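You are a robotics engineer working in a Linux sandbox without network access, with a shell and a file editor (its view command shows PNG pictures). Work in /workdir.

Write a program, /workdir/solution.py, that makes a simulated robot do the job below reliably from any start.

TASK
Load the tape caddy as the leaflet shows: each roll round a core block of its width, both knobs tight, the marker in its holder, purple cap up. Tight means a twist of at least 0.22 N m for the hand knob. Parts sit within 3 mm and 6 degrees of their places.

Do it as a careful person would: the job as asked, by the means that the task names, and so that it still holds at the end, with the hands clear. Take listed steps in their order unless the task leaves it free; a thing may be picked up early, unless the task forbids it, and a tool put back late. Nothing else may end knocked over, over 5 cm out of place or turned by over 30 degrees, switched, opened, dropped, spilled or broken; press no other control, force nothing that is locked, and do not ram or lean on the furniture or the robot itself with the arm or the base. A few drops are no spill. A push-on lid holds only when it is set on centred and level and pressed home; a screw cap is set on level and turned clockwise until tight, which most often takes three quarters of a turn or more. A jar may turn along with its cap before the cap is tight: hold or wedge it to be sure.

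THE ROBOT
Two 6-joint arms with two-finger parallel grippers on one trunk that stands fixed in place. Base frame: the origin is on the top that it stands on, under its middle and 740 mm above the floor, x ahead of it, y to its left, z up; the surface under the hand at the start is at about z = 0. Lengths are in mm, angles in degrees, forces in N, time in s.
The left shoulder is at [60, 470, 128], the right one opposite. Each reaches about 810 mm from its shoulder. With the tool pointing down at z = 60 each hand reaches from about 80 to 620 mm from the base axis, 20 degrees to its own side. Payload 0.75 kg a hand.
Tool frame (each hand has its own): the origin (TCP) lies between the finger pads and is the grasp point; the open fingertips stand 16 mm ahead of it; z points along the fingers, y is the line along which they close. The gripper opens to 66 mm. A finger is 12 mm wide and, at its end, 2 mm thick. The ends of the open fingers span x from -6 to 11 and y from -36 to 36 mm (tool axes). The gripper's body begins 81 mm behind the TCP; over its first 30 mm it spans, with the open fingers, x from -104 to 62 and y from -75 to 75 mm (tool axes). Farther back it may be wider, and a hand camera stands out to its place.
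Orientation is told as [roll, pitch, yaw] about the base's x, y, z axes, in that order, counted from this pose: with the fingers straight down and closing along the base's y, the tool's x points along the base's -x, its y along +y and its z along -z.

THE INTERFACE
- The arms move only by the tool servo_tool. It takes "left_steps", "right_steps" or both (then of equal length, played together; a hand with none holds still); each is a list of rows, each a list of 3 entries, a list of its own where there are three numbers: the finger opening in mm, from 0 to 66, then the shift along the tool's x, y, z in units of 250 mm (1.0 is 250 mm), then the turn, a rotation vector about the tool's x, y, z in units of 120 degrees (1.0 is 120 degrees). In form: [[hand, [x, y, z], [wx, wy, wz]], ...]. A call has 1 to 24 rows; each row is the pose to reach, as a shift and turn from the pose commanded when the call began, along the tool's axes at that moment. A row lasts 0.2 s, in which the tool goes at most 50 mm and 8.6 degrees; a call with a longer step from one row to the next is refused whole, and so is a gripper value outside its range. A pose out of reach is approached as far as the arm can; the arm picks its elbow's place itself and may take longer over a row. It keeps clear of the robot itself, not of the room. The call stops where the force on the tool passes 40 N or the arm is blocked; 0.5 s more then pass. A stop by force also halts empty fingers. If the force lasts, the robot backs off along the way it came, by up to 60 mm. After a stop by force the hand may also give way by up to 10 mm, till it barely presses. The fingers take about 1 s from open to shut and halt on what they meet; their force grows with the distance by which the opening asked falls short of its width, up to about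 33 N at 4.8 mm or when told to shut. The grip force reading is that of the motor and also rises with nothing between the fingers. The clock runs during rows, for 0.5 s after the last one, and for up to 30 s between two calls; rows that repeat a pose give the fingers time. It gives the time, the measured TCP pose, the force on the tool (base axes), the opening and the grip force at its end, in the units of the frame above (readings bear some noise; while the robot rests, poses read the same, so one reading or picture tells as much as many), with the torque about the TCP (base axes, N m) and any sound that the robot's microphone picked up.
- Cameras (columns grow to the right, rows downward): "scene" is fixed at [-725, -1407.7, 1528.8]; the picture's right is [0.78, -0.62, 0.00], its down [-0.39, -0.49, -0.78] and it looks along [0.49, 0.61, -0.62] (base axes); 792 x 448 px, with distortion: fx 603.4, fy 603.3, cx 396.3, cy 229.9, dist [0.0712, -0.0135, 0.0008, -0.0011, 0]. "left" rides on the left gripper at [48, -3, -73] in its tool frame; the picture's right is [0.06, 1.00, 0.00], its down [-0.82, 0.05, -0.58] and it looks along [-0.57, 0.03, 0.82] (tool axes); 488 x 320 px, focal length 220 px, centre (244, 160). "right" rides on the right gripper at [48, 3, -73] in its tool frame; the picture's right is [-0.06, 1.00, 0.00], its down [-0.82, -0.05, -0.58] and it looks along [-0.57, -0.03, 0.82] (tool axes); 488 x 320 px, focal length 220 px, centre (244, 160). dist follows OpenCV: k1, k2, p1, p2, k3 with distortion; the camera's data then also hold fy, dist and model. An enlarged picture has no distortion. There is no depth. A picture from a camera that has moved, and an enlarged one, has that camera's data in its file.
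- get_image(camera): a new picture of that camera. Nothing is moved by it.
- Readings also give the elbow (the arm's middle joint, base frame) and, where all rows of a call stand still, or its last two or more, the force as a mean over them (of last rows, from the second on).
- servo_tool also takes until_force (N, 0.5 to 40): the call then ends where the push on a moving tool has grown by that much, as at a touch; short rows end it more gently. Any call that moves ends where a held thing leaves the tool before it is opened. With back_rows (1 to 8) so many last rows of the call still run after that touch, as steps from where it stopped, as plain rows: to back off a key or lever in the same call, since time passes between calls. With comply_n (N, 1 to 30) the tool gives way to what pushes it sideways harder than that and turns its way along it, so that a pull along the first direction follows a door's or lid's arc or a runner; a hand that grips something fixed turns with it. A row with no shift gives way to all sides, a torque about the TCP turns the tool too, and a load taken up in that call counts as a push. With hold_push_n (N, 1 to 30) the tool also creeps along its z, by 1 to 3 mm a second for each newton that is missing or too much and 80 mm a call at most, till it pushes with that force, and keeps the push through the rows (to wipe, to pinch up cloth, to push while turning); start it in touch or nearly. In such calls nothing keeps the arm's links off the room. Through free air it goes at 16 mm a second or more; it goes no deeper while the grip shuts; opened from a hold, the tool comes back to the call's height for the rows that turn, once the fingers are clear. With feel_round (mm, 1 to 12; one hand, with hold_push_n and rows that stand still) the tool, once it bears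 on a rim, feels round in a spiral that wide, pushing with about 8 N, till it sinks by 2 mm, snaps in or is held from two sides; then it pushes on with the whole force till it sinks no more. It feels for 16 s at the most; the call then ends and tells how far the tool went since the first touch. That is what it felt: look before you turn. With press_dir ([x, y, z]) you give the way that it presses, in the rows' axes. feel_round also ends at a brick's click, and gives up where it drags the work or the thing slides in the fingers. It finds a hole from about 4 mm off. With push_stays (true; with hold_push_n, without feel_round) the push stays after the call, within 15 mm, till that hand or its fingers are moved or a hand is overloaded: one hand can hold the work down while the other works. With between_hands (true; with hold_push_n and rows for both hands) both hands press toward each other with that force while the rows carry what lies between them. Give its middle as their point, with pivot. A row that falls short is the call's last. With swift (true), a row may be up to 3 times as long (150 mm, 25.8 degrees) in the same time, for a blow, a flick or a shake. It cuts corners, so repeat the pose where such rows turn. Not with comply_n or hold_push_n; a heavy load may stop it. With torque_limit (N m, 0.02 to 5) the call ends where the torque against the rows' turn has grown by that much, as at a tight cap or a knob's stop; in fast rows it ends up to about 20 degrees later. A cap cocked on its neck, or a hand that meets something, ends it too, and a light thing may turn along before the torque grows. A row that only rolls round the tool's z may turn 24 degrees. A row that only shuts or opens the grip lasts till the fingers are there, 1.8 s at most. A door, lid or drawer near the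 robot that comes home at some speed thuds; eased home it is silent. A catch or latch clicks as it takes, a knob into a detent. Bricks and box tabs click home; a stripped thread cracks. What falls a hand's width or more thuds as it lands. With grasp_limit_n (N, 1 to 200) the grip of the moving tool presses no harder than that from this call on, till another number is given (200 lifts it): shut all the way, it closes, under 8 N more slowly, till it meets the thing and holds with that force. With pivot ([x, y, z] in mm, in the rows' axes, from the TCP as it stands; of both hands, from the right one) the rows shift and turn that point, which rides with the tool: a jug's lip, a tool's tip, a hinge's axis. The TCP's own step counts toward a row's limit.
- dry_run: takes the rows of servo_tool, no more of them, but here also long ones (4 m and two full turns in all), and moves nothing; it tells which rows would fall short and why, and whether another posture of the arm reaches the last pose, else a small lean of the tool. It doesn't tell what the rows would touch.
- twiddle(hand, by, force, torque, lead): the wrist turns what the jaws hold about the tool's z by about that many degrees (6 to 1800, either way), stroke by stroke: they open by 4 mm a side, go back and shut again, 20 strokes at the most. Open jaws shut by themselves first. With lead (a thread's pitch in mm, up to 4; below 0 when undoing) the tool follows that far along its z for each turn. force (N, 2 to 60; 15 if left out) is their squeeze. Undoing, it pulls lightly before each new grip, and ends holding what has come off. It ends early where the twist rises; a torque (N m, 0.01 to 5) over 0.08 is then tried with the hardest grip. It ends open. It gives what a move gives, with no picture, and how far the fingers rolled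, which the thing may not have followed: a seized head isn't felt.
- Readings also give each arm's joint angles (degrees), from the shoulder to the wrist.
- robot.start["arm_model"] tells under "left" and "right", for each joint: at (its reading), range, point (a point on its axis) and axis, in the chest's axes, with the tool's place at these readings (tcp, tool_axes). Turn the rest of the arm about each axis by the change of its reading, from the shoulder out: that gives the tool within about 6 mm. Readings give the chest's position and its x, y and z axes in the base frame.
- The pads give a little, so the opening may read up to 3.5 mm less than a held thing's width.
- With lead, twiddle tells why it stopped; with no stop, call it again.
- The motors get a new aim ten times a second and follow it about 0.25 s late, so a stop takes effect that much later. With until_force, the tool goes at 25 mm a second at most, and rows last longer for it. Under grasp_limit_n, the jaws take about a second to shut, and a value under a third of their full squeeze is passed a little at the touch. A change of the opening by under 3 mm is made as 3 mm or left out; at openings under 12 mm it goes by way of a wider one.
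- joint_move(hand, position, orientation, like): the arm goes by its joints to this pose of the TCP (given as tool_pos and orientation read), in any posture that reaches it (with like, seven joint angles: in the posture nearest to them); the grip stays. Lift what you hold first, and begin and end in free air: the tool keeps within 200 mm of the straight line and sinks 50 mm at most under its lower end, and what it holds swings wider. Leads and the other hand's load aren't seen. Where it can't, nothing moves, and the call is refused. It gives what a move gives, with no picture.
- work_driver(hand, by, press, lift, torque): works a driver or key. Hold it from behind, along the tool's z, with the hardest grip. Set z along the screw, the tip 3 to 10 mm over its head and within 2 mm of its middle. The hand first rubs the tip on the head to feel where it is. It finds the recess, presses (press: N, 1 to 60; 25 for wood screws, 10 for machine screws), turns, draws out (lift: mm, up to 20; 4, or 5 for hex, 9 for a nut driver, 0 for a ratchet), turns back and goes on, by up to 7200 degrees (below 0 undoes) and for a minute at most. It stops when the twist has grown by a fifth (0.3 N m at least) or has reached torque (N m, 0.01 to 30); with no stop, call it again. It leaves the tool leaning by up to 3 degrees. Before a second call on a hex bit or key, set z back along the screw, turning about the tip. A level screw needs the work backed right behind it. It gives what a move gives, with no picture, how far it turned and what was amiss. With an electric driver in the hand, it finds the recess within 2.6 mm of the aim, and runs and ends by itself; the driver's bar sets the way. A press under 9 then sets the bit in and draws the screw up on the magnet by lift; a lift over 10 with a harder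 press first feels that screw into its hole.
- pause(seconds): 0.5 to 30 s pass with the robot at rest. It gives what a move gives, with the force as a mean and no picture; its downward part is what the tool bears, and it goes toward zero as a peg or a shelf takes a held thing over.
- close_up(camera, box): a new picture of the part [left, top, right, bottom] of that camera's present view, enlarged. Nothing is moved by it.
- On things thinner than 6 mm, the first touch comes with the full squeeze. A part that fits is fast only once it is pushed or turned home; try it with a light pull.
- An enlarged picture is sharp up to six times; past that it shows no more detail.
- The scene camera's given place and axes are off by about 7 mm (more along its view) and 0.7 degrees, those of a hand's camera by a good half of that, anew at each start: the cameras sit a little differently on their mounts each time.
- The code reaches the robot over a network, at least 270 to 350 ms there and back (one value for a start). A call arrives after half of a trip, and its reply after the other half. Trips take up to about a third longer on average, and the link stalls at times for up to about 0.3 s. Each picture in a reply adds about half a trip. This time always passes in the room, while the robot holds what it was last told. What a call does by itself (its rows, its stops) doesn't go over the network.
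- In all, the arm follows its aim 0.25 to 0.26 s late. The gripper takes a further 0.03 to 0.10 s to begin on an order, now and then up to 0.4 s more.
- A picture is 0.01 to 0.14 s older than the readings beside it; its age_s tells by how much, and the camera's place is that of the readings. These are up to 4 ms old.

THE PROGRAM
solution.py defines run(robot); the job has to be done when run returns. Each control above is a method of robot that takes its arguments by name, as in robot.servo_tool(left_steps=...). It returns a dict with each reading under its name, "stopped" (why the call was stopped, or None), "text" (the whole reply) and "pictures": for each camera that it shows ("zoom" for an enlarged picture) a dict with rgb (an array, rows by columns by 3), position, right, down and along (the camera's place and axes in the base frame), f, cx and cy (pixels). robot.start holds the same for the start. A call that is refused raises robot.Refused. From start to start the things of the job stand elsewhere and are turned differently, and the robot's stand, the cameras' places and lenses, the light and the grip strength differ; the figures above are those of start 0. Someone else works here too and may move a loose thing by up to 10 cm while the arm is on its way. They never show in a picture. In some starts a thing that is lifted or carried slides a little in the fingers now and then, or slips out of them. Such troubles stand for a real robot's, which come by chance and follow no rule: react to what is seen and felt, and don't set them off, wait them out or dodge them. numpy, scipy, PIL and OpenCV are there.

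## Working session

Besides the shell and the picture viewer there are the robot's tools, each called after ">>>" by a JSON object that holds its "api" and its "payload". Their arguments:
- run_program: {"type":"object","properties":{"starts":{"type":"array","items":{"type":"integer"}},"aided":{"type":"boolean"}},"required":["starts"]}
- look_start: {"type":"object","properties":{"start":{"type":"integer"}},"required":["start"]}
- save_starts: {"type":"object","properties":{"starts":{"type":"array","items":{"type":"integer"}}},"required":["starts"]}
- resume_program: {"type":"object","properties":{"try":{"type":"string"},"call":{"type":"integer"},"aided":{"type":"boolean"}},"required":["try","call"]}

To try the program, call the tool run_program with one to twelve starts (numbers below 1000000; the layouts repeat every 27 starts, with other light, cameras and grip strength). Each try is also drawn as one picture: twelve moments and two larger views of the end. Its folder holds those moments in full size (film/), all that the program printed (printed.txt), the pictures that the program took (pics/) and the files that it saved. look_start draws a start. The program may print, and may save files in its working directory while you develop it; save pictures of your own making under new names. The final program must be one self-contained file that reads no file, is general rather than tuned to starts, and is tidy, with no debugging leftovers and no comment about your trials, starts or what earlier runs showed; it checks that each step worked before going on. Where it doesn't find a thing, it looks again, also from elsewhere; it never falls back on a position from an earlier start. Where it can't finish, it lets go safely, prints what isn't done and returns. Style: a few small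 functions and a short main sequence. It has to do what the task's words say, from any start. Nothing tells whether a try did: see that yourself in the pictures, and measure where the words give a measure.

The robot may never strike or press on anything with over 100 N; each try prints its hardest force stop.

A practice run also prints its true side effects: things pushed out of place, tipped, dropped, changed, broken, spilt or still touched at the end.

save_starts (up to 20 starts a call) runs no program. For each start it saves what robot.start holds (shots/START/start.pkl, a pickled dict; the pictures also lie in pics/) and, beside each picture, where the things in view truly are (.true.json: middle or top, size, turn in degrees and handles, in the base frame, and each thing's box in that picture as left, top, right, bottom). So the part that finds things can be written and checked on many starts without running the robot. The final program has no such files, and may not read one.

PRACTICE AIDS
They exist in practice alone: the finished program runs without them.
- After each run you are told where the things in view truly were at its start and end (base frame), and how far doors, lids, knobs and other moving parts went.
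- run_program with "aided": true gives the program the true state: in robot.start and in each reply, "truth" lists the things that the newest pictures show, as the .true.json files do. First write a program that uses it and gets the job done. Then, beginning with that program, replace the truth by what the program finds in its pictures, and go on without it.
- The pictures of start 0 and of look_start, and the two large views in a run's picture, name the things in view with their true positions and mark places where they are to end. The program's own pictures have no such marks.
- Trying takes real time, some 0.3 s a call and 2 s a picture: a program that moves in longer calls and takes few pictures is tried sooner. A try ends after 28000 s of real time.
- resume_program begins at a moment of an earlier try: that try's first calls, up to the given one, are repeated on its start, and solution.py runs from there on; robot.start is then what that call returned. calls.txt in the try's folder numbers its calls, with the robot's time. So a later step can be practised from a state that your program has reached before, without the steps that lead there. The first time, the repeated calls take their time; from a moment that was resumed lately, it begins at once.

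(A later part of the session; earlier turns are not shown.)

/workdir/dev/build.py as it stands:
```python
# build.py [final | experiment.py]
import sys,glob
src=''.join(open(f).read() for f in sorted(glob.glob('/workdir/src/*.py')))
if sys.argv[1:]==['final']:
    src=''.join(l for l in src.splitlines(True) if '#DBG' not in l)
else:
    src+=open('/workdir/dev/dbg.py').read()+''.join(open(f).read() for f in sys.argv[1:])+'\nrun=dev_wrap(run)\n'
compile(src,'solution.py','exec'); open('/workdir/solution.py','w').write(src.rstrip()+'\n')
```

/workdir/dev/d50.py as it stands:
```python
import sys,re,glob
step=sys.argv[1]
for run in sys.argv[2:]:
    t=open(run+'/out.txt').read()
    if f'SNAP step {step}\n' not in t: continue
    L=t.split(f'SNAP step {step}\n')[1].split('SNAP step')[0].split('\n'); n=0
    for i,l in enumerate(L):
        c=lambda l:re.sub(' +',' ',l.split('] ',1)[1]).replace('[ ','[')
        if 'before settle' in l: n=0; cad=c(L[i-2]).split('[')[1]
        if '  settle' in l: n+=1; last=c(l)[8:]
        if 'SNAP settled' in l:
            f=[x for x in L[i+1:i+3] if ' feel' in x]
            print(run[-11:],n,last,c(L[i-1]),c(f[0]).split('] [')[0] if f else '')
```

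>>> {"api": "run_program", "payload": {"starts": [83,89,93,84,85,94], "aided": true}}

```text
start 83: the program ran to its end; ended at 1350 s after 751 calls; force stops 0; side effects: none; picture: runs/040_start83/film.png
truly, at the start (base frame, mm): caddy base middle [390.0, -11.0, 72.0], turned -90.0 degrees; thick core block middle [141.0, -246.0, 25.0], turned 66.0 degrees; blue court tape middle [256.0, 245.0, 31.0], turned -93.0 degrees; thin core block middle [446.0, -235.0, 19.0], turned -90.0 degrees; green court tape middle [319.0, 362.0, 19.0], turned -93.0 degrees; thick core block middle [310.0, -235.0, 31.0], turned -90.0 degrees; red court tape middle [452.0, 355.0, 31.0], turned -93.0 degrees; thick core block middle [514.0, -235.0, 31.0], turned -90.0 degrees; orange court tape middle [485.0, 233.0, 31.0], turned -93.0 degrees; thin core block middle [378.0, -235.0, 19.0], turned -90.0 degrees; yellow court tape middle [371.0, 239.0, 19.0], turned -93.0 degrees; carrying yoke middle [311.0, -327.0, 13.0], turned 177.0 degrees; chalk marker middle [508.0, -380.0, 65.0], turned -90.0 degrees; hand knob middle [213.0, -446.0, 11.0], turned -47.0 degrees; hand knob middle [155.0, -374.0, 11.0], turned -100.0 degrees; parts tray middle [378.0, -300.0, 13.0], turned -90.0 degrees
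truly, at the end (base frame, mm): caddy base middle [388.0, -10.0, 72.0], turned -89.0 degrees; blue court tape middle [405.0, 64.0, 43.0], turned -167.0 degrees; green court tape middle [407.0, -84.0, 31.0], turned -135.0 degrees; thick core block middle [405.0, 65.0, 93.0], turned -89.0 degrees; red court tape middle [405.0, 65.0, 93.0], turned -153.0 degrees; thick core block middle [406.0, -84.0, 68.0], turned -89.0 degrees; orange court tape middle [408.0, -84.0, 68.0], turned -138.0 degrees; thin core block middle [407.0, -85.0, 106.0], turned -89.0 degrees; yellow court tape middle [407.0, -85.0, 106.0], turned -107.0 degrees; carrying yoke middle [405.0, -10.0, 128.0], turned -89.0 degrees; chalk marker middle [330.0, -11.0, 77.0], turned -40.0 degrees; hand knob middle [407.0, -85.0, 145.0], turned 95.0 degrees; hand knob middle [405.0, 65.0, 145.0], turned 130.0 degrees; parts tray middle [374.0, 299.0, 8.0], turned -93.0 degrees; parts tray middle [379.0, -300.0, 13.0], turned -90.0 degrees
The caddy is loaded.

start 89: the program ran to its end; ended at 1343 s after 727 calls; force stops 0; side effects: none; picture: runs/040_start89/film.png
truly, at the start (base frame, mm): caddy base middle [397.0, -16.0, 72.0], turned -89.0 degrees; thick core block middle [242.0, -235.0, 31.0], turned -90.0 degrees; blue court tape middle [237.0, 240.0, 31.0], turned -90.0 degrees; thin core block middle [446.0, -235.0, 19.0], turned -90.0 degrees; green court tape middle [295.0, 360.0, 19.0], turned -90.0 degrees; thick core block middle [310.0, -235.0, 31.0], turned -90.0 degrees; red court tape middle [428.0, 359.0, 31.0], turned -90.0 degrees; thick core block middle [514.0, -235.0, 31.0], turned -90.0 degrees; orange court tape middle [467.0, 239.0, 31.0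], turned -90.0 degrees; thin core block middle [378.0, -235.0, 19.0], turned -90.0 degrees; yellow court tape middle [352.0, 240.0, 19.0], turned -90.0 degrees; carrying yoke middle [316.0, -333.0, 13.0], turned -1.0 degrees; chalk marker middle [508.0, -380.0, 65.0], turned -90.0 degrees; hand knob middle [277.0, -400.0, 17.0], turned -113.0 degrees; hand knob middle [396.0, -400.0, 17.0], turned 29.0 degrees; parts tray middle [378.0, -300.0, 13.0], turned -90.0 degrees
truly, at the end (base frame, mm): caddy base middle [389.0, -13.0, 72.0], turned -87.0 degrees; blue court tape middle [401.0, 63.0, 43.0], turned -163.0 degrees; green court tape middle [411.0, -86.0, 31.0], turned -127.0 degrees; thick core block middle [402.0, 63.0, 93.0], turned -87.0 degrees; red court tape middle [402.0, 64.0, 93.0], turned -147.0 degrees; orange court tape middle [412.0, -86.0, 68.0], turned -129.0 degrees; thin core block middle [411.0, -86.0, 106.0], turned -87.0 degrees; yellow court tape middle [411.0, -86.0, 106.0], turned -116.0 degrees; carrying yoke middle [406.0, -12.0, 128.0], turned 93.0 degrees; chalk marker middle [331.0, -16.0, 77.0], turned -45.0 degrees; hand knob middle [403.0, 63.0, 145.0], turned 95.0 degrees; hand knob middle [411.0, -87.0, 145.0], turned 138.0 degrees; parts tray middle [352.0, 300.0, 8.0], turned -90.0 degrees; parts tray middle [378.0, -300.0, 13.0], turned -90.0 degrees
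Trying again: the hand knob has slid in the fingers
Trying again: the knob's thread did not take
The caddy is loaded.

start 93: the program ran to its end; ended at 1345 s after 704 calls; force stops 0; side effects: none; picture: runs/040_start93/film.png
truly, at the start (base frame, mm): caddy base middle [387.0, -15.0, 72.0], turned -90.0 degrees; thick core block middle [148.0, -239.0, 25.0], turned 111.0 degrees; blue court tape middle [267.0, 238.0, 31.0], turned -85.0 degrees; thin core block middle [446.0, -235.0, 19.0], turned -90.0 degrees; green court tape middle [314.0, 363.0, 19.0], turned -85.0 degrees; thick core block middle [281.0, -244.0, 31.0], turned -122.0 degrees; red court tape middle [446.0, 373.0, 31.0], turned -85.0 degrees; thick core block middle [514.0, -235.0, 31.0], turned -90.0 degrees; orange court tape middle [496.0, 257.0, 31.0], turned -85.0 degrees; thin core block middle [378.0, -235.0, 19.0], turned -90.0 degrees; yellow court tape middle [381.0, 248.0, 19.0], turned -85.0 degrees; carrying yoke middle [348.0, -318.0, 13.0], turned 0.0 degrees; chalk marker middle [508.0, -380.0, 65.0], turned -90.0 degrees; hand knob middle [135.0, -350.0, 11.0], turned 48.0 degrees; hand knob middle [305.0, -461.0, 11.0], turned 141.0 degrees; parts tray middle [378.0, -300.0, 13.0], turned -90.0 degrees
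truly, at the end (base frame, mm): caddy base middle [383.0, -13.0, 72.0], turned -89.0 degrees; thick core block middle [400.0, 62.0, 43.0], turned 91.0 degrees; blue court tape middle [399.0, 61.0, 43.0], turned -143.0 degrees; green court tape middle [402.0, -86.0, 31.0], turned -127.0 degrees; thick core block middle [400.0, 62.0, 93.0], turned -89.0 degrees; red court tape middle [400.0, 61.0, 93.0], turned -154.0 degrees; orange court tape middle [403.0, -87.0, 68.0], turned -129.0 degrees; thin core block middle [402.0, -88.0, 106.0], turned -89.0 degrees; yellow court tape middle [404.0, -88.0, 106.0], turned -113.0 degrees; carrying yoke middle [402.0, -12.0, 128.0], turned 91.0 degrees; chalk marker middle [324.0, -14.0, 77.0], turned -44.0 degrees; hand knob middle [399.0, 62.0, 145.0], turned -90.0 degrees; hand knob middle [402.0, -88.0, 145.0], turned -63.0 degrees; parts tray middle [376.0, 307.0, 8.0], turned -85.0 degrees; parts tray middle [378.0, -300.0, 13.0], turned -90.0 degrees
The caddy is loaded.

start 84: the program ran to its end; ended at 1323 s after 693 calls; force stops 0; side effects: none; picture: runs/040_start84/film.png
truly, at the start (base frame, mm): caddy base middle [396.0, 3.0, 72.0], turned -85.0 degrees; thick core block middle [161.0, -252.0, 25.0], turned -96.0 degrees; blue court tape middle [253.0, 237.0, 31.0], turned -91.0 degrees; thin core block middle [446.0, -235.0, 19.0], turned -90.0 degrees; green court tape middle [312.0, 356.0, 19.0], turned -91.0 degrees; thick core block middle [310.0, -235.0, 31.0], turned -90.0 degrees; red court tape middle [445.0, 353.0, 31.0], turned -91.0 degrees; thick core block middle [514.0, -235.0, 31.0], turned -90.0 degrees; orange court tape middle [483.0, 232.0, 31.0],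 turned -91.0 degrees; thin core block middle [378.0, -235.0, 19.0], turned -90.0 degrees; yellow court tape middle [368.0, 235.0, 19.0], turned -91.0 degrees; carrying yoke middle [326.0, -326.0, 13.0], turned 8.0 degrees; chalk marker middle [508.0, -380.0, 65.0], turned -90.0 degrees; hand knob middle [388.0, -402.0, 17.0], turned -60.0 degrees; hand knob middle [158.0, -348.0, 11.0], turned 152.0 degrees; parts tray middle [378.0, -300.0, 13.0], turned -90.0 degrees
truly, at the end (base frame, mm): caddy base middle [391.0, 3.0, 72.0], turned -85.0 degrees; thick core block middle [403.0, 79.0, 43.0], turned -86.0 degrees; blue court tape middle [403.0, 78.0, 43.0], turned -148.0 degrees; green court tape middle [415.0, -69.0, 31.0], turned -130.0 degrees; thick core block middle [403.0, 79.0, 93.0], turned -86.0 degrees; red court tape middle [403.0, 78.0, 93.0], turned -148.0 degrees; orange court tape middle [417.0, -70.0, 68.0], turned -120.0 degrees; thin core block middle [415.0, -70.0, 106.0], turned -84.0 degrees; yellow court tape middle [416.0, -69.0, 106.0], turned -103.0 degrees; carrying yoke middle [409.0, 5.0, 128.0], turned 95.0 degrees; chalk marker middle [333.0, -2.0, 77.0], turned -45.0 degrees; hand knob middle [415.0, -70.0, 145.0], turned 49.0 degrees; hand knob middle [403.0, 79.0, 145.0], turned 42.0 degrees; parts tray middle [378.0, -300.0, 13.0], turned -90.0 degrees; parts tray middle [369.0, 294.0, 8.0], turned -91.0 degrees
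The caddy is loaded.

start 85: the program ran to its end; ended at 1387 s after 735 calls; force stops 0; side effects: none; picture: runs/040_start85/film.png
truly, at the start (base frame, mm): caddy base middle [385.0, 11.0, 72.0], turned -93.0 degrees; thick core block middle [251.0, -246.0, 31.0], turned 88.0 degrees; blue court tape middle [263.0, 240.0, 31.0], turned -90.0 degrees; thin core block middle [446.0, -235.0, 19.0], turned -90.0 degrees; green court tape middle [320.0, 360.0, 19.0], turned -90.0 degrees; thick core block middle [310.0, -235.0, 31.0], turned -90.0 degrees; red court tape middle [453.0, 360.0, 31.0], turned -90.0 degrees; thick core block middle [514.0, -235.0, 31.0], turned -90.0 degrees; orange court tape middle [493.0, 240.0, 31.0], turned -90.0 degrees; thin core block middle [378.0, -235.0, 19.0], turned -90.0 degrees; yellow court tape middle [378.0, 240.0, 19.0], turned -90.0 degrees; carrying yoke middle [348.0, -318.0, 13.0], turned 0.0 degrees; chalk marker middle [508.0, -380.0, 65.0], turned -90.0 degrees; hand knob middle [258.0, -380.0, 17.0], turned -90.0 degrees; hand knob middle [195.0, -462.0, 11.0], turned -17.0 degrees; parts tray middle [378.0, -300.0, 13.0], turned -90.0 degrees
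truly, at the end (base frame, mm): caddy base middle [380.0, 9.0, 72.0], turned -94.0 degrees; blue court tape middle [405.0, 82.0, 43.0], turned -152.0 degrees; green court tape middle [393.0, -66.0, 31.0], turned -136.0 degrees; red court tape middle [404.0, 82.0, 93.0], turned -157.0 degrees; orange court tape middle [394.0, -66.0, 68.0], turned -142.0 degrees; thin core block middle [393.0, -66.0, 106.0], turned -94.0 degrees; yellow court tape middle [392.0, -66.0, 106.0], turned -122.0 degrees; carrying yoke middle [397.0, 9.0, 128.0], turned 86.0 degrees; chalk marker middle [322.0, 13.0, 77.0], turned -43.0 degrees; hand knob middle [393.0, -67.0, 145.0], turned 97.0 degrees; hand knob middle [404.0, 83.0, 145.0], turned -92.0 degrees; parts tray middle [378.0, -300.0, 13.0], turned -90.0 degrees; parts tray middle [378.0, 300.0, 8.0], turned -90.0 degrees
Trying again: the green tape did not go down
The caddy is loaded.

start 94: the program ran to its end; ended at 1357 s after 733 calls; force stops 0; side effects: none; picture: runs/040_start94/film.png
truly, at the start (base frame, mm): caddy base middle [391.0, 0.0, 72.0], turned -91.0 degrees; thick core block middle [242.0, -235.0, 31.0], turned -90.0 degrees; blue court tape middle [256.0, 242.0, 31.0], turned -87.0 degrees; thin core block middle [446.0, -235.0, 19.0], turned -90.0 degrees; green court tape middle [307.0, 365.0, 19.0], turned -87.0 degrees; thick core block middle [310.0, -235.0, 31.0], turned -90.0 degrees; red court tape middle [440.0, 372.0, 31.0], turned -87.0 degrees; thick core block middle [514.0, -235.0, 31.0], turned -90.0 degrees; orange court tape middle [486.0, 254.0, 31.0], turned -87.0 degrees; thin core block middle [378.0, -235.0, 19.0], turned -90.0 degrees; yellow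 court tape middle [371.0, 248.0, 19.0], turned -87.0 degrees; carrying yoke middle [348.0, -318.0, 13.0], turned 0.0 degrees; chalk marker middle [508.0, -380.0, 65.0], turned -90.0 degrees; hand knob middle [137.0, -335.0, 11.0], turned 165.0 degrees; hand knob middle [283.0, -473.0, 11.0], turned -153.0 degrees; parts tray middle [378.0, -300.0, 13.0], turned -90.0 degrees
truly, at the end (base frame, mm): caddy base middle [387.0, 2.0, 72.0], turned -91.0 degrees; blue court tape middle [405.0, 75.0, 43.0], turned -151.0 degrees; green court tape middle [404.0, -72.0, 31.0], turned -133.0 degrees; thick core block middle [406.0, 76.0, 93.0], turned -91.0 degrees; red court tape middle [406.0, 76.0, 93.0], turned -161.0 degrees; thick core block middle [404.0, -73.0, 68.0], turned -91.0 degrees; orange court tape middle [405.0, -72.0, 68.0], turned -137.0 degrees; thin core block middle [404.0, -73.0, 106.0], turned -90.0 degrees; yellow court tape middle [405.0, -73.0, 106.0], turned -117.0 degrees; carrying yoke middle [405.0, 1.0, 128.0], turned 89.0 degrees; chalk marker middle [329.0, 2.0, 77.0], turned -43.0 degrees; hand knob middle [405.0, 77.0, 145.0], turned 42.0 degrees; hand knob middle [404.0, -73.0, 145.0], turned 50.0 degrees; parts tray middle [368.0, 308.0, 8.0], turned -87.0 degrees; parts tray middle [378.0, -300.0, 13.0], turned -90.0 degrees
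The caddy is loaded.
```

```bash
cd /workdir; python3 dev/d50.py 10 runs/040* | cut -c1-200; for r in runs/040*; do grep -E "tight" $r/out.txt | sed -E 's/ +/ /g' | cut -c1-120; done; grep -B14 -A3 TROUBLE runs/040_start89/out.txt runs/040_start85/out.txt -h | sed -E 's/ +/ /g; s/\[ /[/g' | cut -c1-150; ls runs/040_start89
```

```text
040_start83 2 [-0.21 0.58 -0.3 -0.2 0.04 -0.12] off [-0.04 0.86 -0.66] feel [0.5 0.02 -4.97 -0.28 0.59 0.03
040_start84 3 [-0.32 0.39 -0.97 0.04 0.09 -0.09] off [-0.39 0.45 -0.65] feel [0.04 -0.3 -2.54 -0.13 0.26 0.2 
040_start85 5 [0.29 -0.19 0.1 0.02 -0.17 0.03] off [0.07 0.16 1.36] feel [-0.15 -0.15 -7.66 -0.52 0.85 -0.16
040_start89 2 [-0.52 0.2 0. 0.19 -0.14 -0.29] off [-0.21 0.54 0.3 ] feel [-0.05 0.19 -3.35 -0.32 0.35 0.01
040_start93 2 [0.69 0.28 -0.7 0.39 0.28 0.02] off [0.79 0.24 -0.7 ] feel [-0.18 -1.39 -2.87 -0.03 -0.2 0.07
040_start94 3 [0.35 0.46 -0.11 0.02 -0.09 -0.06] off [0.9 0.67 -0.83] feel [-0.38 -0.07 -5.25 -0.2 0.11 0.08
[561 1022] tight 133.13 [[213.0, -446.0, 11.0], [405.0, 66.0, 145.0]]
[722 1297] tight 134.59 [[407.0, -85.0, 145.0], [405.0, 65.0, 145.0]]
[559 1038] tight 134.15 [[388.0, -402.0, 17.0], [404.0, 81.0, 145.0]]
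[654 1250] tight 134.74 [[415.0, -70.0, 145.0], [403.0, 79.0, 145.0]]
[606 1109] tight 133.77 [[258.0, -380.0, 17.0], [405.0, 86.0, 145.0]]
[702 1325] tight 134.39 [[393.0, -67.0, 145.0], [404.0, 83.0, 145.0]]
[601 1081] tight 133.79 [[403.0, 64.0, 145.0], [396.0, -400.0, 17.0]]
[697 1289] tight 133.54 [[403.0, 63.0, 145.0], [411.0, -87.0, 145.0]]
[562 1038] tight 133.84 [[400.0, 63.0, 145.0], [305.0, -461.0, 11.0]]
[674 1290] tight 134.58 [[399.0, 62.0, 145.0], [402.0, -88.0, 145.0]]
[592 1064] tight 135.08 [[406.0, 77.0, 145.0], [283.0, -473.0, 11.0]]
[697 1293] tight 134.66 [[405.0, 77.0, 145.0], [404.0, -73.0, 145.0]]
[450 773] feel [-0.98 0.25 0.57 -0.02 0.17 -0.04] [0.1, 0.3, 3.0]
[451 774] feel [0.21 0.41 -0.42 0.05 -0.14 0.04] [-0.5, -0.2, 2.8]
[452 776] gap 30.90 22.60
[454 778] regard hand knob 0.88 [-1.24 0.22 0.71 -0.38 -0.7 -0.02] 30.90
[455 778] set_down right [204.87 -0.53 23.34] 90.00 0.88 0.00
[458 786] feel [-0.42 -1.04 -2.32 -0. 0.13 0.04] [1.0, 0.5, 11.1]
[464 796] pick left hand knob [205.54 1.06 23. ] -89.88 0.00 0
[466 799] confirm hand knob 0.74 [0.05 -2.03 -0.07 0. 0. 0.02]
[468 801] confirm hand knob 0.90 [-0.2 -0.07 -0.07 0.01 -0. -0.31]
[469 804] feel [-0.35 0.84 0.15 0.06 0.14 -0.1 ] [0.6, -2.2, 3.2]
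[470 806] feel [1.34 -0.64 0.67 -0.05 -0.23 -0.06] [0.3, -2.4, 3.0]
[471 808] gap 30.90 23.10
[473 809] regard hand knob 0.89 [-0.6 -0.96 0.14 0.05 -1.58 -0.25] 30.90
[476 817] regard hand knob 0.82 [0.92 -0.47 11.71 0.25 2.39 0.47] 30.30
[476 817] TROUBLE the hand knob has slid in the fingers
[476 817] SNAP trouble
[478 819] regard hand knob 0.87 [-0.1 -0.01 0.07 -0.29 -0.18 0.11] 30.30
[479 819] set_down left [205.46 0.82 33.73] -90.00 0.60 0.00
--
[504 868] settle [-0.25 0.83 4.05 -0.13 -0.23 0.24]
[505 870] settle [0.2 0.15 1.95 0.03 0.08 0.02]
[506 870] regard hand knob 0.91 [-0.03 -0.09 0.16 1.35 0.54 -0.56] 30.90
[506 870] off [0.08 0.13 2.11]
[506 870] SNAP settled
[507 873] press 146.71 [-5.4, 5.9, -3.6]
[508 874] press 145.70 [3.6, -5.4, 3.8]
[509 875] press 141.53 [6.5, -7.1, 9.4]
[509 875] press 141.53 [6.5, -7.1, 9.4]
[509 875] press 141.53 [6.5, -7.1, 9.4]
[512 884] thread 0.04 2.35 [-4.25 -6.49 -0.98 -3.28 -3.79 -1.23 -2.15 -2.84 -1.5 ]
[513 885] pull 0.00 [-1.4, 1.8, 0.0]
[514 886] pull 5.61 [-7.3, 8.3, -4.4]
[515 888] pull 12.63 [-9.0, 10.6, -4.6]
[516 892] TROUBLE the knob's thread did not take
[516 892] SNAP trouble
[518 893] regard hand knob 0.85 [-0.33 0.06 0.28 1.11 -0.57 1.58] 30.90
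[520 896] regard hand knob 0.85 [0.25 -0.08 0.39 -0.01 -0.12 -0.92] 30.90
--
[190 347] regard green tape 0.94 [-2. -0.64 0.62 0.54 -0.2 -0.26] 14.40
[194 354] regard green tape 0.88 [0.64 0.57 1.06 -0.22 -2.17 0.08] 14.40
[194 354] caddy_in 0.91 [0.29 -0.61 0.12 0.19 0.04 -0.16]
[194 354] caddy_in 0.90 [0.02 -0.03 0.11 0.19 0.03 0. ]
[195 358] SNAP before settle
[197 363] settle [0.15 -0.78 1.11 -0.26 0.23 0.05]
[198 365] settle [1.22 1.7 3.04 0.72 -0.31 -0.2 ]
[199 368] settle [-0.24 0.27 0.3 0.04 0.03 -0. ]
[200 368] regard green tape 0.91 [-0.57 -0.39 -0.7 0.09 0.02 -0.04] 14.40
[200 368] off [-0.66 0.06 -0.59]
[200 368] SNAP settled
[201 371] stopped right stopped in row 7 (right hand): the force on the tool changed by as much as was asked; the commanded pose now l [356.22 -60.93 
[201 371] feel [-0.9 -4.18 -22.07 -0.76 0.47 -0.48] [-2.1, -1.2, -1.3]
[202 373] feel [-1.91 -6.21 -19.21 -1.68 1. 0.13] [-2.0, -1.2, 12.8]
[204 375] TROUBLE the green tape did not go down
[204 375] SNAP trouble
[206 377] regard green tape 0.85 [1.93 -0.24 -2.03 0.37 6.98 -0.19] 14.80
[210 383] regard green tape 0.90 [-0.05 0.05 0.54 -0.01 -0.2 0.01] 14.80
calls.txt
film
film.png
log.pkl
out.txt
ov
pics
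printed.txt
snaps.pkl
solution.py
```

View /workdir/runs/040_start89/film.png

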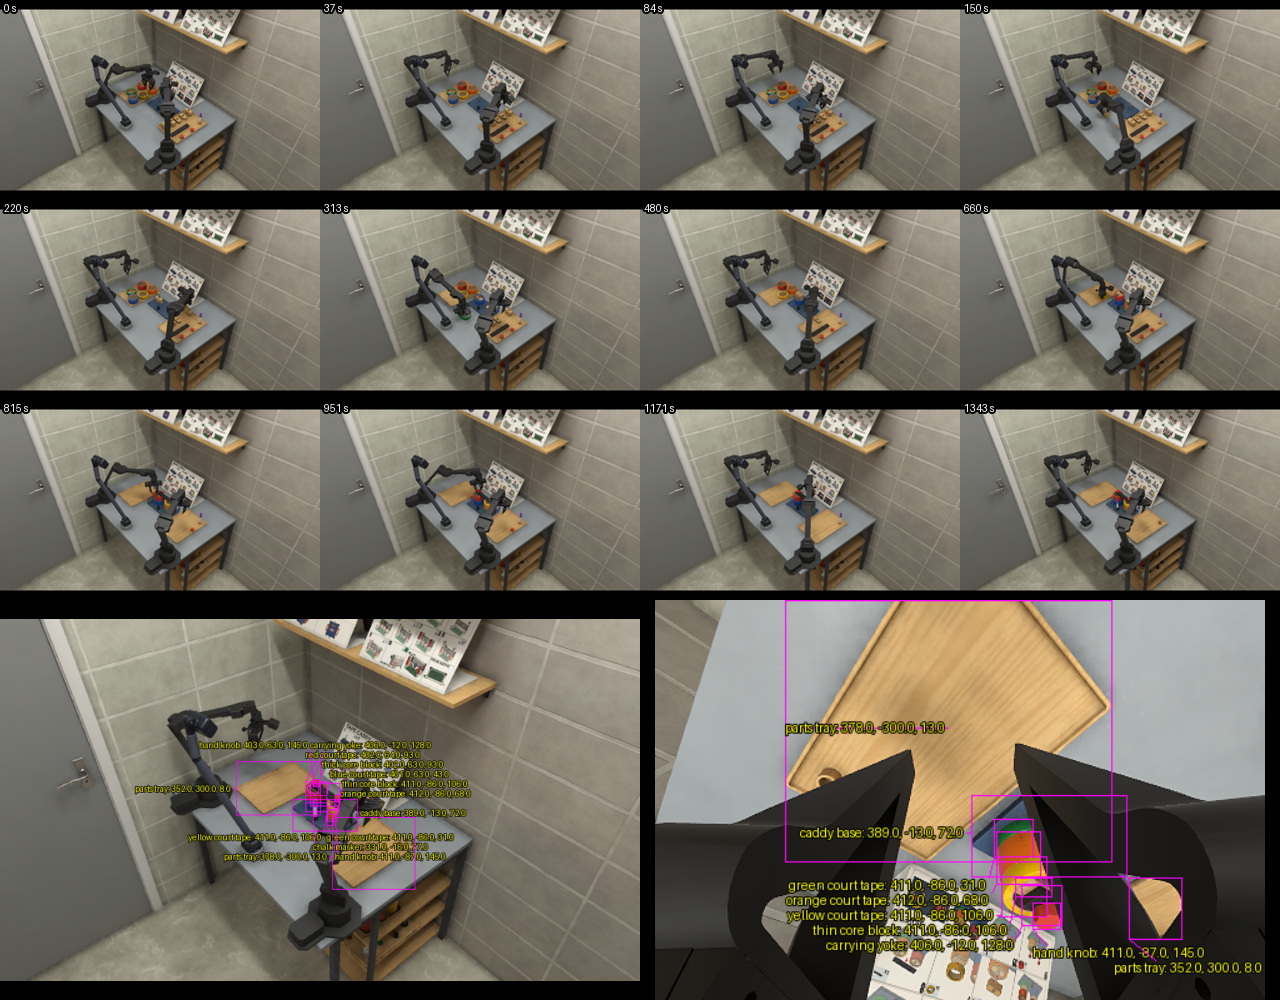

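```bash
cd /workdir; python3 dev/build.py final && md5sum solution.py && cp solution.py bak/final_v10.py; grep -n -i -E "truth|open\(|note\(|snap\(|show\(|DBG|pickle" solution.py
```

```text
eb1677e94d83c842dafeb497c6afeccc  solution.py
```

>>> {"api": "run_program", "payload": {"starts": [14,15,16,17,18,19]}}

```text
start 14: the program ran to its end; ended at 1285 s after 636 calls; force stops 0; side effects: none; picture: runs/041_start14/film.png
truly, at the start (base frame, mm): caddy base middle [395.0, -5.0, 72.0], turned -89.0 degrees; thick core block middle [373.0, -329.0, 31.0], turned -133.0 degrees; blue court tape middle [263.0, 240.0, 31.0], turned -90.0 degrees; thin core block middle [446.0, -235.0, 19.0], turned -90.0 degrees; green court tape middle [320.0, 360.0, 19.0], turned -90.0 degrees; thick core block middle [310.0, -235.0, 31.0], turned -90.0 degrees; red court tape middle [453.0, 360.0, 31.0], turned -90.0 degrees; thick core block middle [514.0, -235.0, 31.0], turned -90.0 degrees; orange court tape middle [493.0, 240.0, 31.0], turned -90.0 degrees; thin core block middle [378.0, -235.0, 19.0], turned -90.0 degrees; yellow court tape middle [378.0, 240.0, 19.0], turned -90.0 degrees; carrying yoke middle [177.0, -306.0, 7.0], turned -92.0 degrees; chalk marker middle [508.0, -380.0, 65.0], turned -90.0 degrees; hand knob middle [235.0, -299.0, 17.0], turned 96.0 degrees; hand knob middle [258.0, -462.0, 11.0], turned -92.0 degrees; parts tray middle [378.0, -300.0, 13.0], turned -90.0 degrees
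truly, at the end (base frame, mm): caddy base middle [396.0, -5.0, 72.0], turned -89.0 degrees; thick core block middle [413.0, 70.0, 93.0], turned -89.0 degrees; blue court tape middle [413.0, 69.0, 43.0], turned -151.0 degrees; green court tape middle [414.0, -78.0, 31.0], turned -131.0 degrees; red court tape middle [413.0, 70.0, 93.0], turned -163.0 degrees; orange court tape middle [415.0, -79.0, 68.0], turned -127.0 degrees; thin core block middle [415.0, -79.0, 106.0], turned -89.0 degrees; yellow court tape middle [417.0, -79.0, 106.0], turned -115.0 degrees; carrying yoke middle [177.0, -306.0, 7.0], turned -92.0 degrees; chalk marker middle [510.0, -376.0, 65.0], turned -90.0 degrees; hand knob middle [238.0, -293.0, 17.0], turned 95.0 degrees; hand knob middle [258.0, -462.0, 11.0], turned -92.0 degrees; parts tray middle [381.0, -295.0, 13.0], turned -90.0 degrees; parts tray middle [378.0, 300.0, 8.0], turned -90.0 degrees
Trying again: the fingers did not get down to the yoke
Trying again: the fingers did not get down to the yoke
Trying again: the fingers missed the yoke
Trying again: the fingers missed the yoke
Trying again: the fingers missed the yoke
Trying again: the fingers missed the yoke
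Trying again: the fingers missed the yoke
Trying again: the fingers missed the yoke
Trying again: the fingers missed the yoke
Not finished: the yoke could not be put in its place. Not in place: yoke, hand knob, hand knob, marker.

start 15: the program ran to its end; ended at 1397 s after 742 calls; force stops 0; side effects: none; picture: runs/041_start15/film.png
truly, at the start (base frame, mm): caddy base middle [393.0, 3.0, 72.0], turned -96.0 degrees; thick core block middle [138.0, -266.0, 25.0], turned -74.0 degrees; blue court tape middle [263.0, 240.0, 31.0], turned -90.0 degrees; thin core block middle [446.0, -235.0, 19.0], turned -90.0 degrees; green court tape middle [320.0, 360.0, 19.0], turned -90.0 degrees; thick core block middle [310.0, -235.0, 31.0], turned -90.0 degrees; red court tape middle [453.0, 360.0, 31.0], turned -90.0 degrees; thick core block middle [514.0, -235.0, 31.0], turned -90.0 degrees; orange court tape middle [493.0, 240.0, 31.0], turned -90.0 degrees; thin core block middle [377.0, -219.0, 19.0], turned -45.0 degrees; yellow court tape middle [378.0, 240.0, 19.0], turned -90.0 degrees; carrying yoke middle [348.0, -318.0, 13.0], turned 0.0 degrees; chalk marker middle [508.0, -380.0, 65.0], turned -90.0 degrees; hand knob middle [330.0, -463.0, 11.0], turned 139.0 degrees; hand knob middle [290.0, -391.0, 17.0], turned 5.0 degrees; parts tray middle [378.0, -300.0, 13.0], turned -90.0 degrees
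truly, at the end (base frame, mm): caddy base middle [388.0, 3.0, 72.0], turned -96.0 degrees; blue court tape middle [415.0, 75.0, 43.0], turned -166.0 degrees; green court tape middle [400.0, -72.0, 31.0], turned -138.0 degrees; thick core block middle [414.0, 75.0, 93.0], turned -97.0 degrees; red court tape middle [414.0, 75.0, 93.0], turned -168.0 degrees; thick core block middle [399.0, -73.0, 68.0], turned -95.0 degrees; orange court tape middle [400.0, -72.0, 68.0], turned -137.0 degrees; thin core block middle [399.0, -73.0, 106.0], turned 85.0 degrees; yellow court tape middle [399.0, -72.0, 106.0], turned -121.0 degrees; carrying yoke middle [405.0, 1.0, 128.0], turned 84.0 degrees; chalk marker middle [330.0, 9.0, 77.0], turned -43.0 degrees; hand knob middle [399.0, -73.0, 145.0], turned -37.0 degrees; hand knob middle [414.0, 76.0, 145.0], turned -135.0 degrees; parts tray middle [378.0, 300.0, 8.0], turned -90.0 degrees; parts tray middle [378.0, -301.0, 13.0], turned -90.0 degrees
Trying again: the yoke did not go down
The caddy is loaded.

start 16: the program ran to its end; ended at 1268 s after 685 calls; force stops 0; side effects: none; picture: runs/041_start16/film.png
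truly, at the start (base frame, mm): caddy base middle [390.0, -9.0, 72.0], turned -90.0 degrees; thick core block middle [242.0, -235.0, 31.0], turned -90.0 degrees; blue court tape middle [260.0, 242.0, 31.0], turned -91.0 degrees; thin core block middle [446.0, -235.0, 19.0], turned -90.0 degrees; green court tape middle [320.0, 360.0, 19.0], turned -91.0 degrees; thick core block middle [310.0, -235.0, 31.0], turned -90.0 degrees; red court tape middle [453.0, 357.0, 31.0], turned -91.0 degrees; thick core block middle [514.0, -235.0, 31.0], turned -90.0 degrees; orange court tape middle [490.0, 236.0, 31.0], turned -91.0 degrees; thin core block middle [378.0, -235.0, 19.0], turned -90.0 degrees; yellow court tape middle [375.0, 239.0, 19.0], turned -91.0 degrees; carrying yoke middle [348.0, -318.0, 13.0], turned 0.0 degrees; chalk marker middle [508.0, -380.0, 65.0], turned -90.0 degrees; hand knob middle [328.0, -472.0, 11.0], turned -22.0 degrees; hand knob middle [134.0, -220.0, 11.0], turned 42.0 degrees; parts tray middle [378.0, -300.0, 13.0], turned -90.0 degrees
truly, at the end (base frame, mm): caddy base middle [386.0, -7.0, 72.0], turned -89.0 degrees; blue court tape middle [403.0, 67.0, 43.0], turned -153.0 degrees; green court tape middle [407.0, -80.0, 31.0], turned -134.0 degrees; thick core block middle [403.0, 68.0, 93.0], turned -88.0 degrees; red court tape middle [403.0, 68.0, 93.0], turned -150.0 degrees; orange court tape middle [406.0, -80.0, 68.0], turned -133.0 degrees; thin core block middle [406.0, -81.0, 106.0], turned -89.0 degrees; yellow court tape middle [407.0, -80.0, 106.0], turned -114.0 degrees; carrying yoke middle [404.0, -6.0, 128.0], turned 91.0 degrees; chalk marker middle [328.0, -8.0, 77.0], turned -44.0 degrees; hand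 knob middle [406.0, -81.0, 145.0], turned -172.0 degrees; hand knob middle [403.0, 69.0, 145.0], turned 147.0 degrees; parts tray middle [378.0, -301.0, 13.0], turned -90.0 degrees; parts tray middle [376.0, 299.0, 8.0], turned -91.0 degrees
The caddy is loaded.

start 17: the program ran to its end; ended at 1488 s after 778 calls; force stops 1, the hardest at 40 N; side effects: none; picture: runs/041_start17/film.png
truly, at the start (base frame, mm): caddy base middle [393.0, 13.0, 72.0], turned -92.0 degrees; thick core block middle [215.0, -472.0, 25.0], turned 174.0 degrees; blue court tape middle [243.0, 238.0, 31.0], turned -90.0 degrees; thin core block middle [446.0, -235.0, 19.0], turned -90.0 degrees; green court tape middle [300.0, 357.0, 19.0], turned -90.0 degrees; thick core block middle [278.0, -244.0, 31.0], turned 60.0 degrees; red court tape middle [433.0, 357.0, 31.0], turned -90.0 degrees; thick core block middle [514.0, -235.0, 31.0], turned -90.0 degrees; orange court tape middle [473.0, 237.0, 31.0], turned -90.0 degrees; thin core block middle [378.0, -235.0, 19.0], turned -90.0 degrees; yellow court tape middle [358.0, 237.0, 19.0], turned -90.0 degrees; carrying yoke middle [348.0, -318.0, 13.0], turned 0.0 degrees; chalk marker middle [508.0, -380.0, 65.0], turned -90.0 degrees; hand knob middle [139.0, -327.0, 11.0], turned -9.0 degrees; parts tray middle [378.0, -300.0, 13.0], turned -90.0 degrees; parts tray middle [358.0, 297.0, 8.0], turned -90.0 degrees
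truly, at the end (base frame, mm): caddy base middle [389.0, 13.0, 72.0], turned -92.0 degrees; blue court tape middle [410.0, 87.0, 43.0], turned -167.0 degrees; green court tape middle [404.0, -61.0, 31.0], turned -132.0 degrees; thick core block middle [411.0, 88.0, 93.0], turned 89.0 degrees; red court tape middle [410.0, 88.0, 93.0], turned -163.0 degrees; orange court tape middle [404.0, -61.0, 68.0], turned -139.0 degrees; thin core block middle [403.0, -62.0, 106.0], turned -92.0 degrees; yellow court tape middle [403.0, -61.0, 106.0], turned -120.0 degrees; carrying yoke middle [407.0, 13.0, 128.0], turned 88.0 degrees; chalk marker middle [331.0, 15.0, 77.0], turned -44.0 degrees; hand knob middle [410.0, 87.0, 145.0], turned -135.0 degrees; hand knob middle [404.0, -62.0, 145.0], turned -84.0 degrees; parts tray middle [358.0, 297.0, 8.0], turned -90.0 degrees; parts tray middle [378.0, -300.0, 13.0], turned -90.0 degrees
Trying again: the right arm was stopped: stopped in row 8 (right hand): the force on the tool passed its limit at 40 N (the readings are from after the stop); the commanded pose is now the measured one
Trying again: the hand knob has slid in the fingers
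The caddy is loaded.

start 18: the program ran to its end; ended at 1359 s after 700 calls; force stops 0; side effects: none; picture: runs/041_start18/film.png
truly, at the start (base frame, mm): caddy base middle [396.0, 19.0, 72.0], turned -90.0 degrees; thick core block middle [138.0, -252.0, 25.0], turned 26.0 degrees; blue court tape middle [263.0, 240.0, 31.0], turned -90.0 degrees; thin core block middle [446.0, -235.0, 19.0], turned -90.0 degrees; green court tape middle [320.0, 360.0, 19.0], turned -90.0 degrees; thick core block middle [310.0, -235.0, 31.0], turned -90.0 degrees; red court tape middle [453.0, 360.0, 31.0], turned -90.0 degrees; thick core block middle [514.0, -235.0, 31.0], turned -90.0 degrees; orange court tape middle [493.0, 240.0, 31.0], turned -90.0 degrees; thin core block middle [378.0, -235.0, 19.0], turned -90.0 degrees; yellow court tape middle [378.0, 240.0, 19.0], turned -90.0 degrees; carrying yoke middle [348.0, -318.0, 13.0], turned 0.0 degrees; chalk marker middle [508.0, -380.0, 65.0], turned -90.0 degrees; hand knob middle [139.0, -320.0, 11.0], turned -105.0 degrees; hand knob middle [342.0, -460.0, 11.0], turned -105.0 degrees; parts tray middle [378.0, -300.0, 13.0], turned -90.0 degrees
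truly, at the end (base frame, mm): caddy base middle [393.0, 19.0, 72.0], turned -90.0 degrees; blue court tape middle [412.0, 92.0, 43.0], turned -149.0 degrees; green court tape middle [411.0, -55.0, 31.0], turned -137.0 degrees; thick core block middle [412.0, 93.0, 93.0], turned -91.0 degrees; red court tape middle [412.0, 93.0, 93.0], turned -163.0 degrees; thick core block middle [410.0, -56.0, 68.0], turned -90.0 degrees; orange court tape middle [412.0, -55.0, 68.0], turned -137.0 degrees; thin core block middle [411.0, -56.0, 106.0], turned -89.0 degrees; yellow court tape middle [411.0, -56.0, 106.0], turned -121.0 degrees; carrying yoke middle [411.0, 19.0, 128.0], turned 90.0 degrees; chalk marker middle [335.0, 19.0, 77.0], turned -42.0 degrees; hand knob middle [412.0, 94.0, 145.0], turned 79.0 degrees; hand knob middle [410.0, -56.0, 145.0], turned 54.0 degrees; parts tray middle [378.0, -300.0, 13.0], turned -90.0 degrees; parts tray middle [378.0, 300.0, 8.0], turned -90.0 degrees
The caddy is loaded.

start 19: the program ran to its end; ended at 1240 s after 678 calls; force stops 0; side effects: none; picture: runs/041_start19/film.png
truly, at the start (base frame, mm): caddy base middle [378.0, 0.0, 72.0], turned -90.0 degrees; thick core block middle [242.0, -235.0, 31.0], turned -90.0 degrees; blue court tape middle [263.0, 240.0, 31.0], turned -90.0 degrees; thin core block middle [446.0, -235.0, 19.0], turned -90.0 degrees; green court tape middle [320.0, 360.0, 19.0], turned -90.0 degrees; thick core block middle [310.0, -235.0, 31.0], turned -90.0 degrees; red court tape middle [453.0, 360.0, 31.0], turned -90.0 degrees; thick core block middle [514.0, -235.0, 31.0], turned -90.0 degrees; orange court tape middle [493.0, 240.0, 31.0], turned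 -90.0 degrees; thin core block middle [378.0, -235.0, 19.0], turned -90.0 degrees; yellow court tape middle [378.0, 240.0, 19.0], turned -90.0 degrees; carrying yoke middle [380.0, -354.0, 13.0], turned 31.0 degrees; chalk marker middle [508.0, -380.0, 65.0], turned -90.0 degrees; hand knob middle [161.0, -256.0, 11.0], turned -5.0 degrees; hand knob middle [328.0, -459.0, 11.0], turned -47.0 degrees; parts tray middle [378.0, -300.0, 13.0], turned -90.0 degrees
truly, at the end (base frame, mm): caddy base middle [376.0, 0.0, 72.0], turned -90.0 degrees; blue court tape middle [395.0, 75.0, 43.0], turned -162.0 degrees; green court tape middle [395.0, -75.0, 31.0], turned -131.0 degrees; thick core block middle [394.0, 75.0, 93.0], turned -91.0 degrees; red court tape middle [393.0, 75.0, 93.0], turned -152.0 degrees; orange court tape middle [396.0, -74.0, 68.0], turned -131.0 degrees; thin core block middle [394.0, -74.0, 106.0], turned -90.0 degrees; yellow court tape middle [396.0, -74.0, 106.0], turned -115.0 degrees; carrying yoke middle [394.0, 1.0, 128.0], turned 90.0 degrees; chalk marker middle [318.0, 0.0, 77.0], turned -43.0 degrees; hand knob middle [394.0, 75.0, 145.0], turned -138.0 degrees; hand knob middle [394.0, -75.0, 145.0], turned 99.0 degrees; parts tray middle [378.0, 300.0, 8.0], turned -90.0 degrees; parts tray middle [378.0, -300.0, 13.0], turned -90.0 degrees
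The caddy is loaded.
```

```bash
cd /workdir; cat dev/dbg.py; ls runs/041_start14/pics | wc -l; tail -25 runs/041_start14/calls.txt | cut -c1-150; ls runs/041_start14/pics | tail -12; grep -n -i "40 N\|stop" runs/041_start17/calls.txt | head -5 | cut -c1-200
```

```text
# ---- dev only
import pickle, time, traceback
_out=[]; _link=[None]
def note(*a):
    with np.printoptions(precision=2,suppress=True,linewidth=200):
        _out.append(f"[{_link[0].n if _link[0] else 0} {_link[0].t if _link[0] else 0:.0f}] "+' '.join(f'{x:.2f}' if isinstance(x,float) else str(x) for x in a))
class Log:
    def __init__(s,robot):
        s.r=robot; s.log=[]; s.Refused=robot.Refused; s.start=robot.start; s.n=0; s.t=0; s.add('start',{},robot.start); _link[0]=s; s.snaps={}
    def add(s,n,k,r):
        d={a:b for a,b in r.items() if a not in('pictures',)}
        d['pictures']={c:{a:b for a,b in p.items() if a!='rgb'} for c,p in r.get('pictures',{}).items()}
        s.log.append((n,k,d)); s.elbow=max(vars(s).get('elbow',0),r.get('left_elbow',[0,0,0])[1]); s.t=r.get('t',s.t)
    def __getattr__(s,n):
        def f(**k):
            r=getattr(s.r,n)(**k); s.n+=1; s.add(n,k,r); return r
        return f
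def dev_wrap(fn):
    def run(robot):
        rb=Log(robot)
        try: fn(rb)
        except Exception: note(traceback.format_exc()); print(traceback.format_exc()[-600:])
        finally:
            note('max elbow y',rb.elbow)
            pickle.dump(rb.log,open('log.pkl','wb')); pickle.dump(rb.snaps,open('snaps.pkl','wb')); open('out.txt','w').write('\n'.join(_out)+'\n')
    return run
SHAPES={s.name:s for s in LOOSE+[CADDY,TRAY]}
def snap(scene,label):
    L=_link[0]; P=scene.parts
    L.snaps[L.n]=dict(label=label,parts=[(p.shape.name,p.pose.copy()) for p in P],loaded=[P.index(p) for p in scene.loaded],extra={k:v for k,v in vars(scene).items() if isinstance(v,(int,float,str))},
        arms=[dict(errors=a.errors.copy(),asked_gap=a.asked_gap,passing=a.passing,grip=a.grip,held=P.index(a.held) if a.held else None,model=a.model,chest=a.chest) for a in scene.arms])
    note('SNAP',label)
def restore(robot,run,n):
    s=pickle.load(open(f'/workdir/runs/{run}/snaps.pkl','rb'))[n]
    robot.start=dict(robot.start); robot.start['arm_model']={h:a['model'] for h,a in zip(('left','right'),s['arms'])}; robot.start.setdefault('chest position',s['arms'][0]['chest'])
    robot.log[0][2]['arm_model']=robot.start['arm_model']; robot.n=n; robot.first=n
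    scene=Scene(robot); scene.parts=[Part(SHAPES[k],T) for k,T in s['parts']]; scene.caddy=scene.parts[0]; scene.loaded=[scene.parts[i] for i in s['loaded']] if 'loaded' in s else [p for p in scene.parts[3:] if np.linalg.norm(p.pose[:2,3]-scene.caddy.pose[:2,3])<100]
    for a,d in zip(scene.arms,s['arms']):
        a.errors,a.asked_gap,a.grip,a.doubt=d['errors'],d['asked_gap'],d['grip'],2.0; a.passing=d.get('passing',False); a.held=None if d['held'] is None else scene.parts[d['held']]
    return scene
def show(view,parts,label,n=None):
    import os; os.makedirs('ov',exist_ok=True); k=2
    pickle.dump(dict(image=view.image.round().astype(np.uint8),camera=view.camera,tool=view.tool,gap=view.gap,focal=view.focal,centre=view.centre,fingers=view.fingers,parts=[(p.shape.name,p.pose) for p in parts]),open(f'ov/{_link[0].n:04d}_{label}.pkl','wb'))
    im=cv2.resize(np.clip(view.image[:,:,::-1],0,255).astype(np.uint8),None,fx=k,fy=k,interpolation=cv2.INTER_CUBIC)
    for p in parts[:n]:
        X=view.edges(p,parts)[0]
        for u in view.project(X)[0]: cv2.circle(im,(int((u[0]+.5)*k),int((u[1]+.5)*k)),1,(255,0,255),-1)
    cv2.imwrite(f'ov/{_link[0].n:04d}_{label}.jpg',im)
def brief(r): return ' | '.join(l for l in r['text'].split('\n') if not l.startswith(('left_','chest','right_')))
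def go_on(scene):
    try:
        for step in LEAFLET[len(scene.loaded):]:
            snap(scene,f"step {len(scene.loaded)}"); load(scene,*step)
    except Trouble as t: note('GAVE UP',t); print(t)
    withdraw(scene)
338
612 1225.4 s get_image
613 1228.8 s servo_tool
614 1229.2 s get_image
615 1241.2 s dry_run
616 1241.5 s dry_run
617 1246.5 s servo_tool
618 1250.8 s servo_tool
619 1251.2 s get_image
620 1253.1 s servo_tool
621 1253.4 s get_image
622 1256.1 s servo_tool
623 1257.6 s servo_tool
624 1259.2 s servo_tool
625 1261.1 s servo_tool
626 1261.6 s dry_run
627 1263.6 s servo_tool
628 1268.5 s servo_tool
629 1270.6 s servo_tool
630 1272.4 s servo_tool
631 1274.9 s servo_tool
632 1276.9 s servo_tool
633 1278.6 s servo_tool
634 1281.8 s servo_tool
635 1283.2 s servo_tool
636 1285.0 s servo_tool
666_right.json
666_right.png
668_right.json
668_right.png
670_right.json
670_right.png
672_right.json
672_right.png
677_right.json
677_right.png
679_right.json
679_right.png
```

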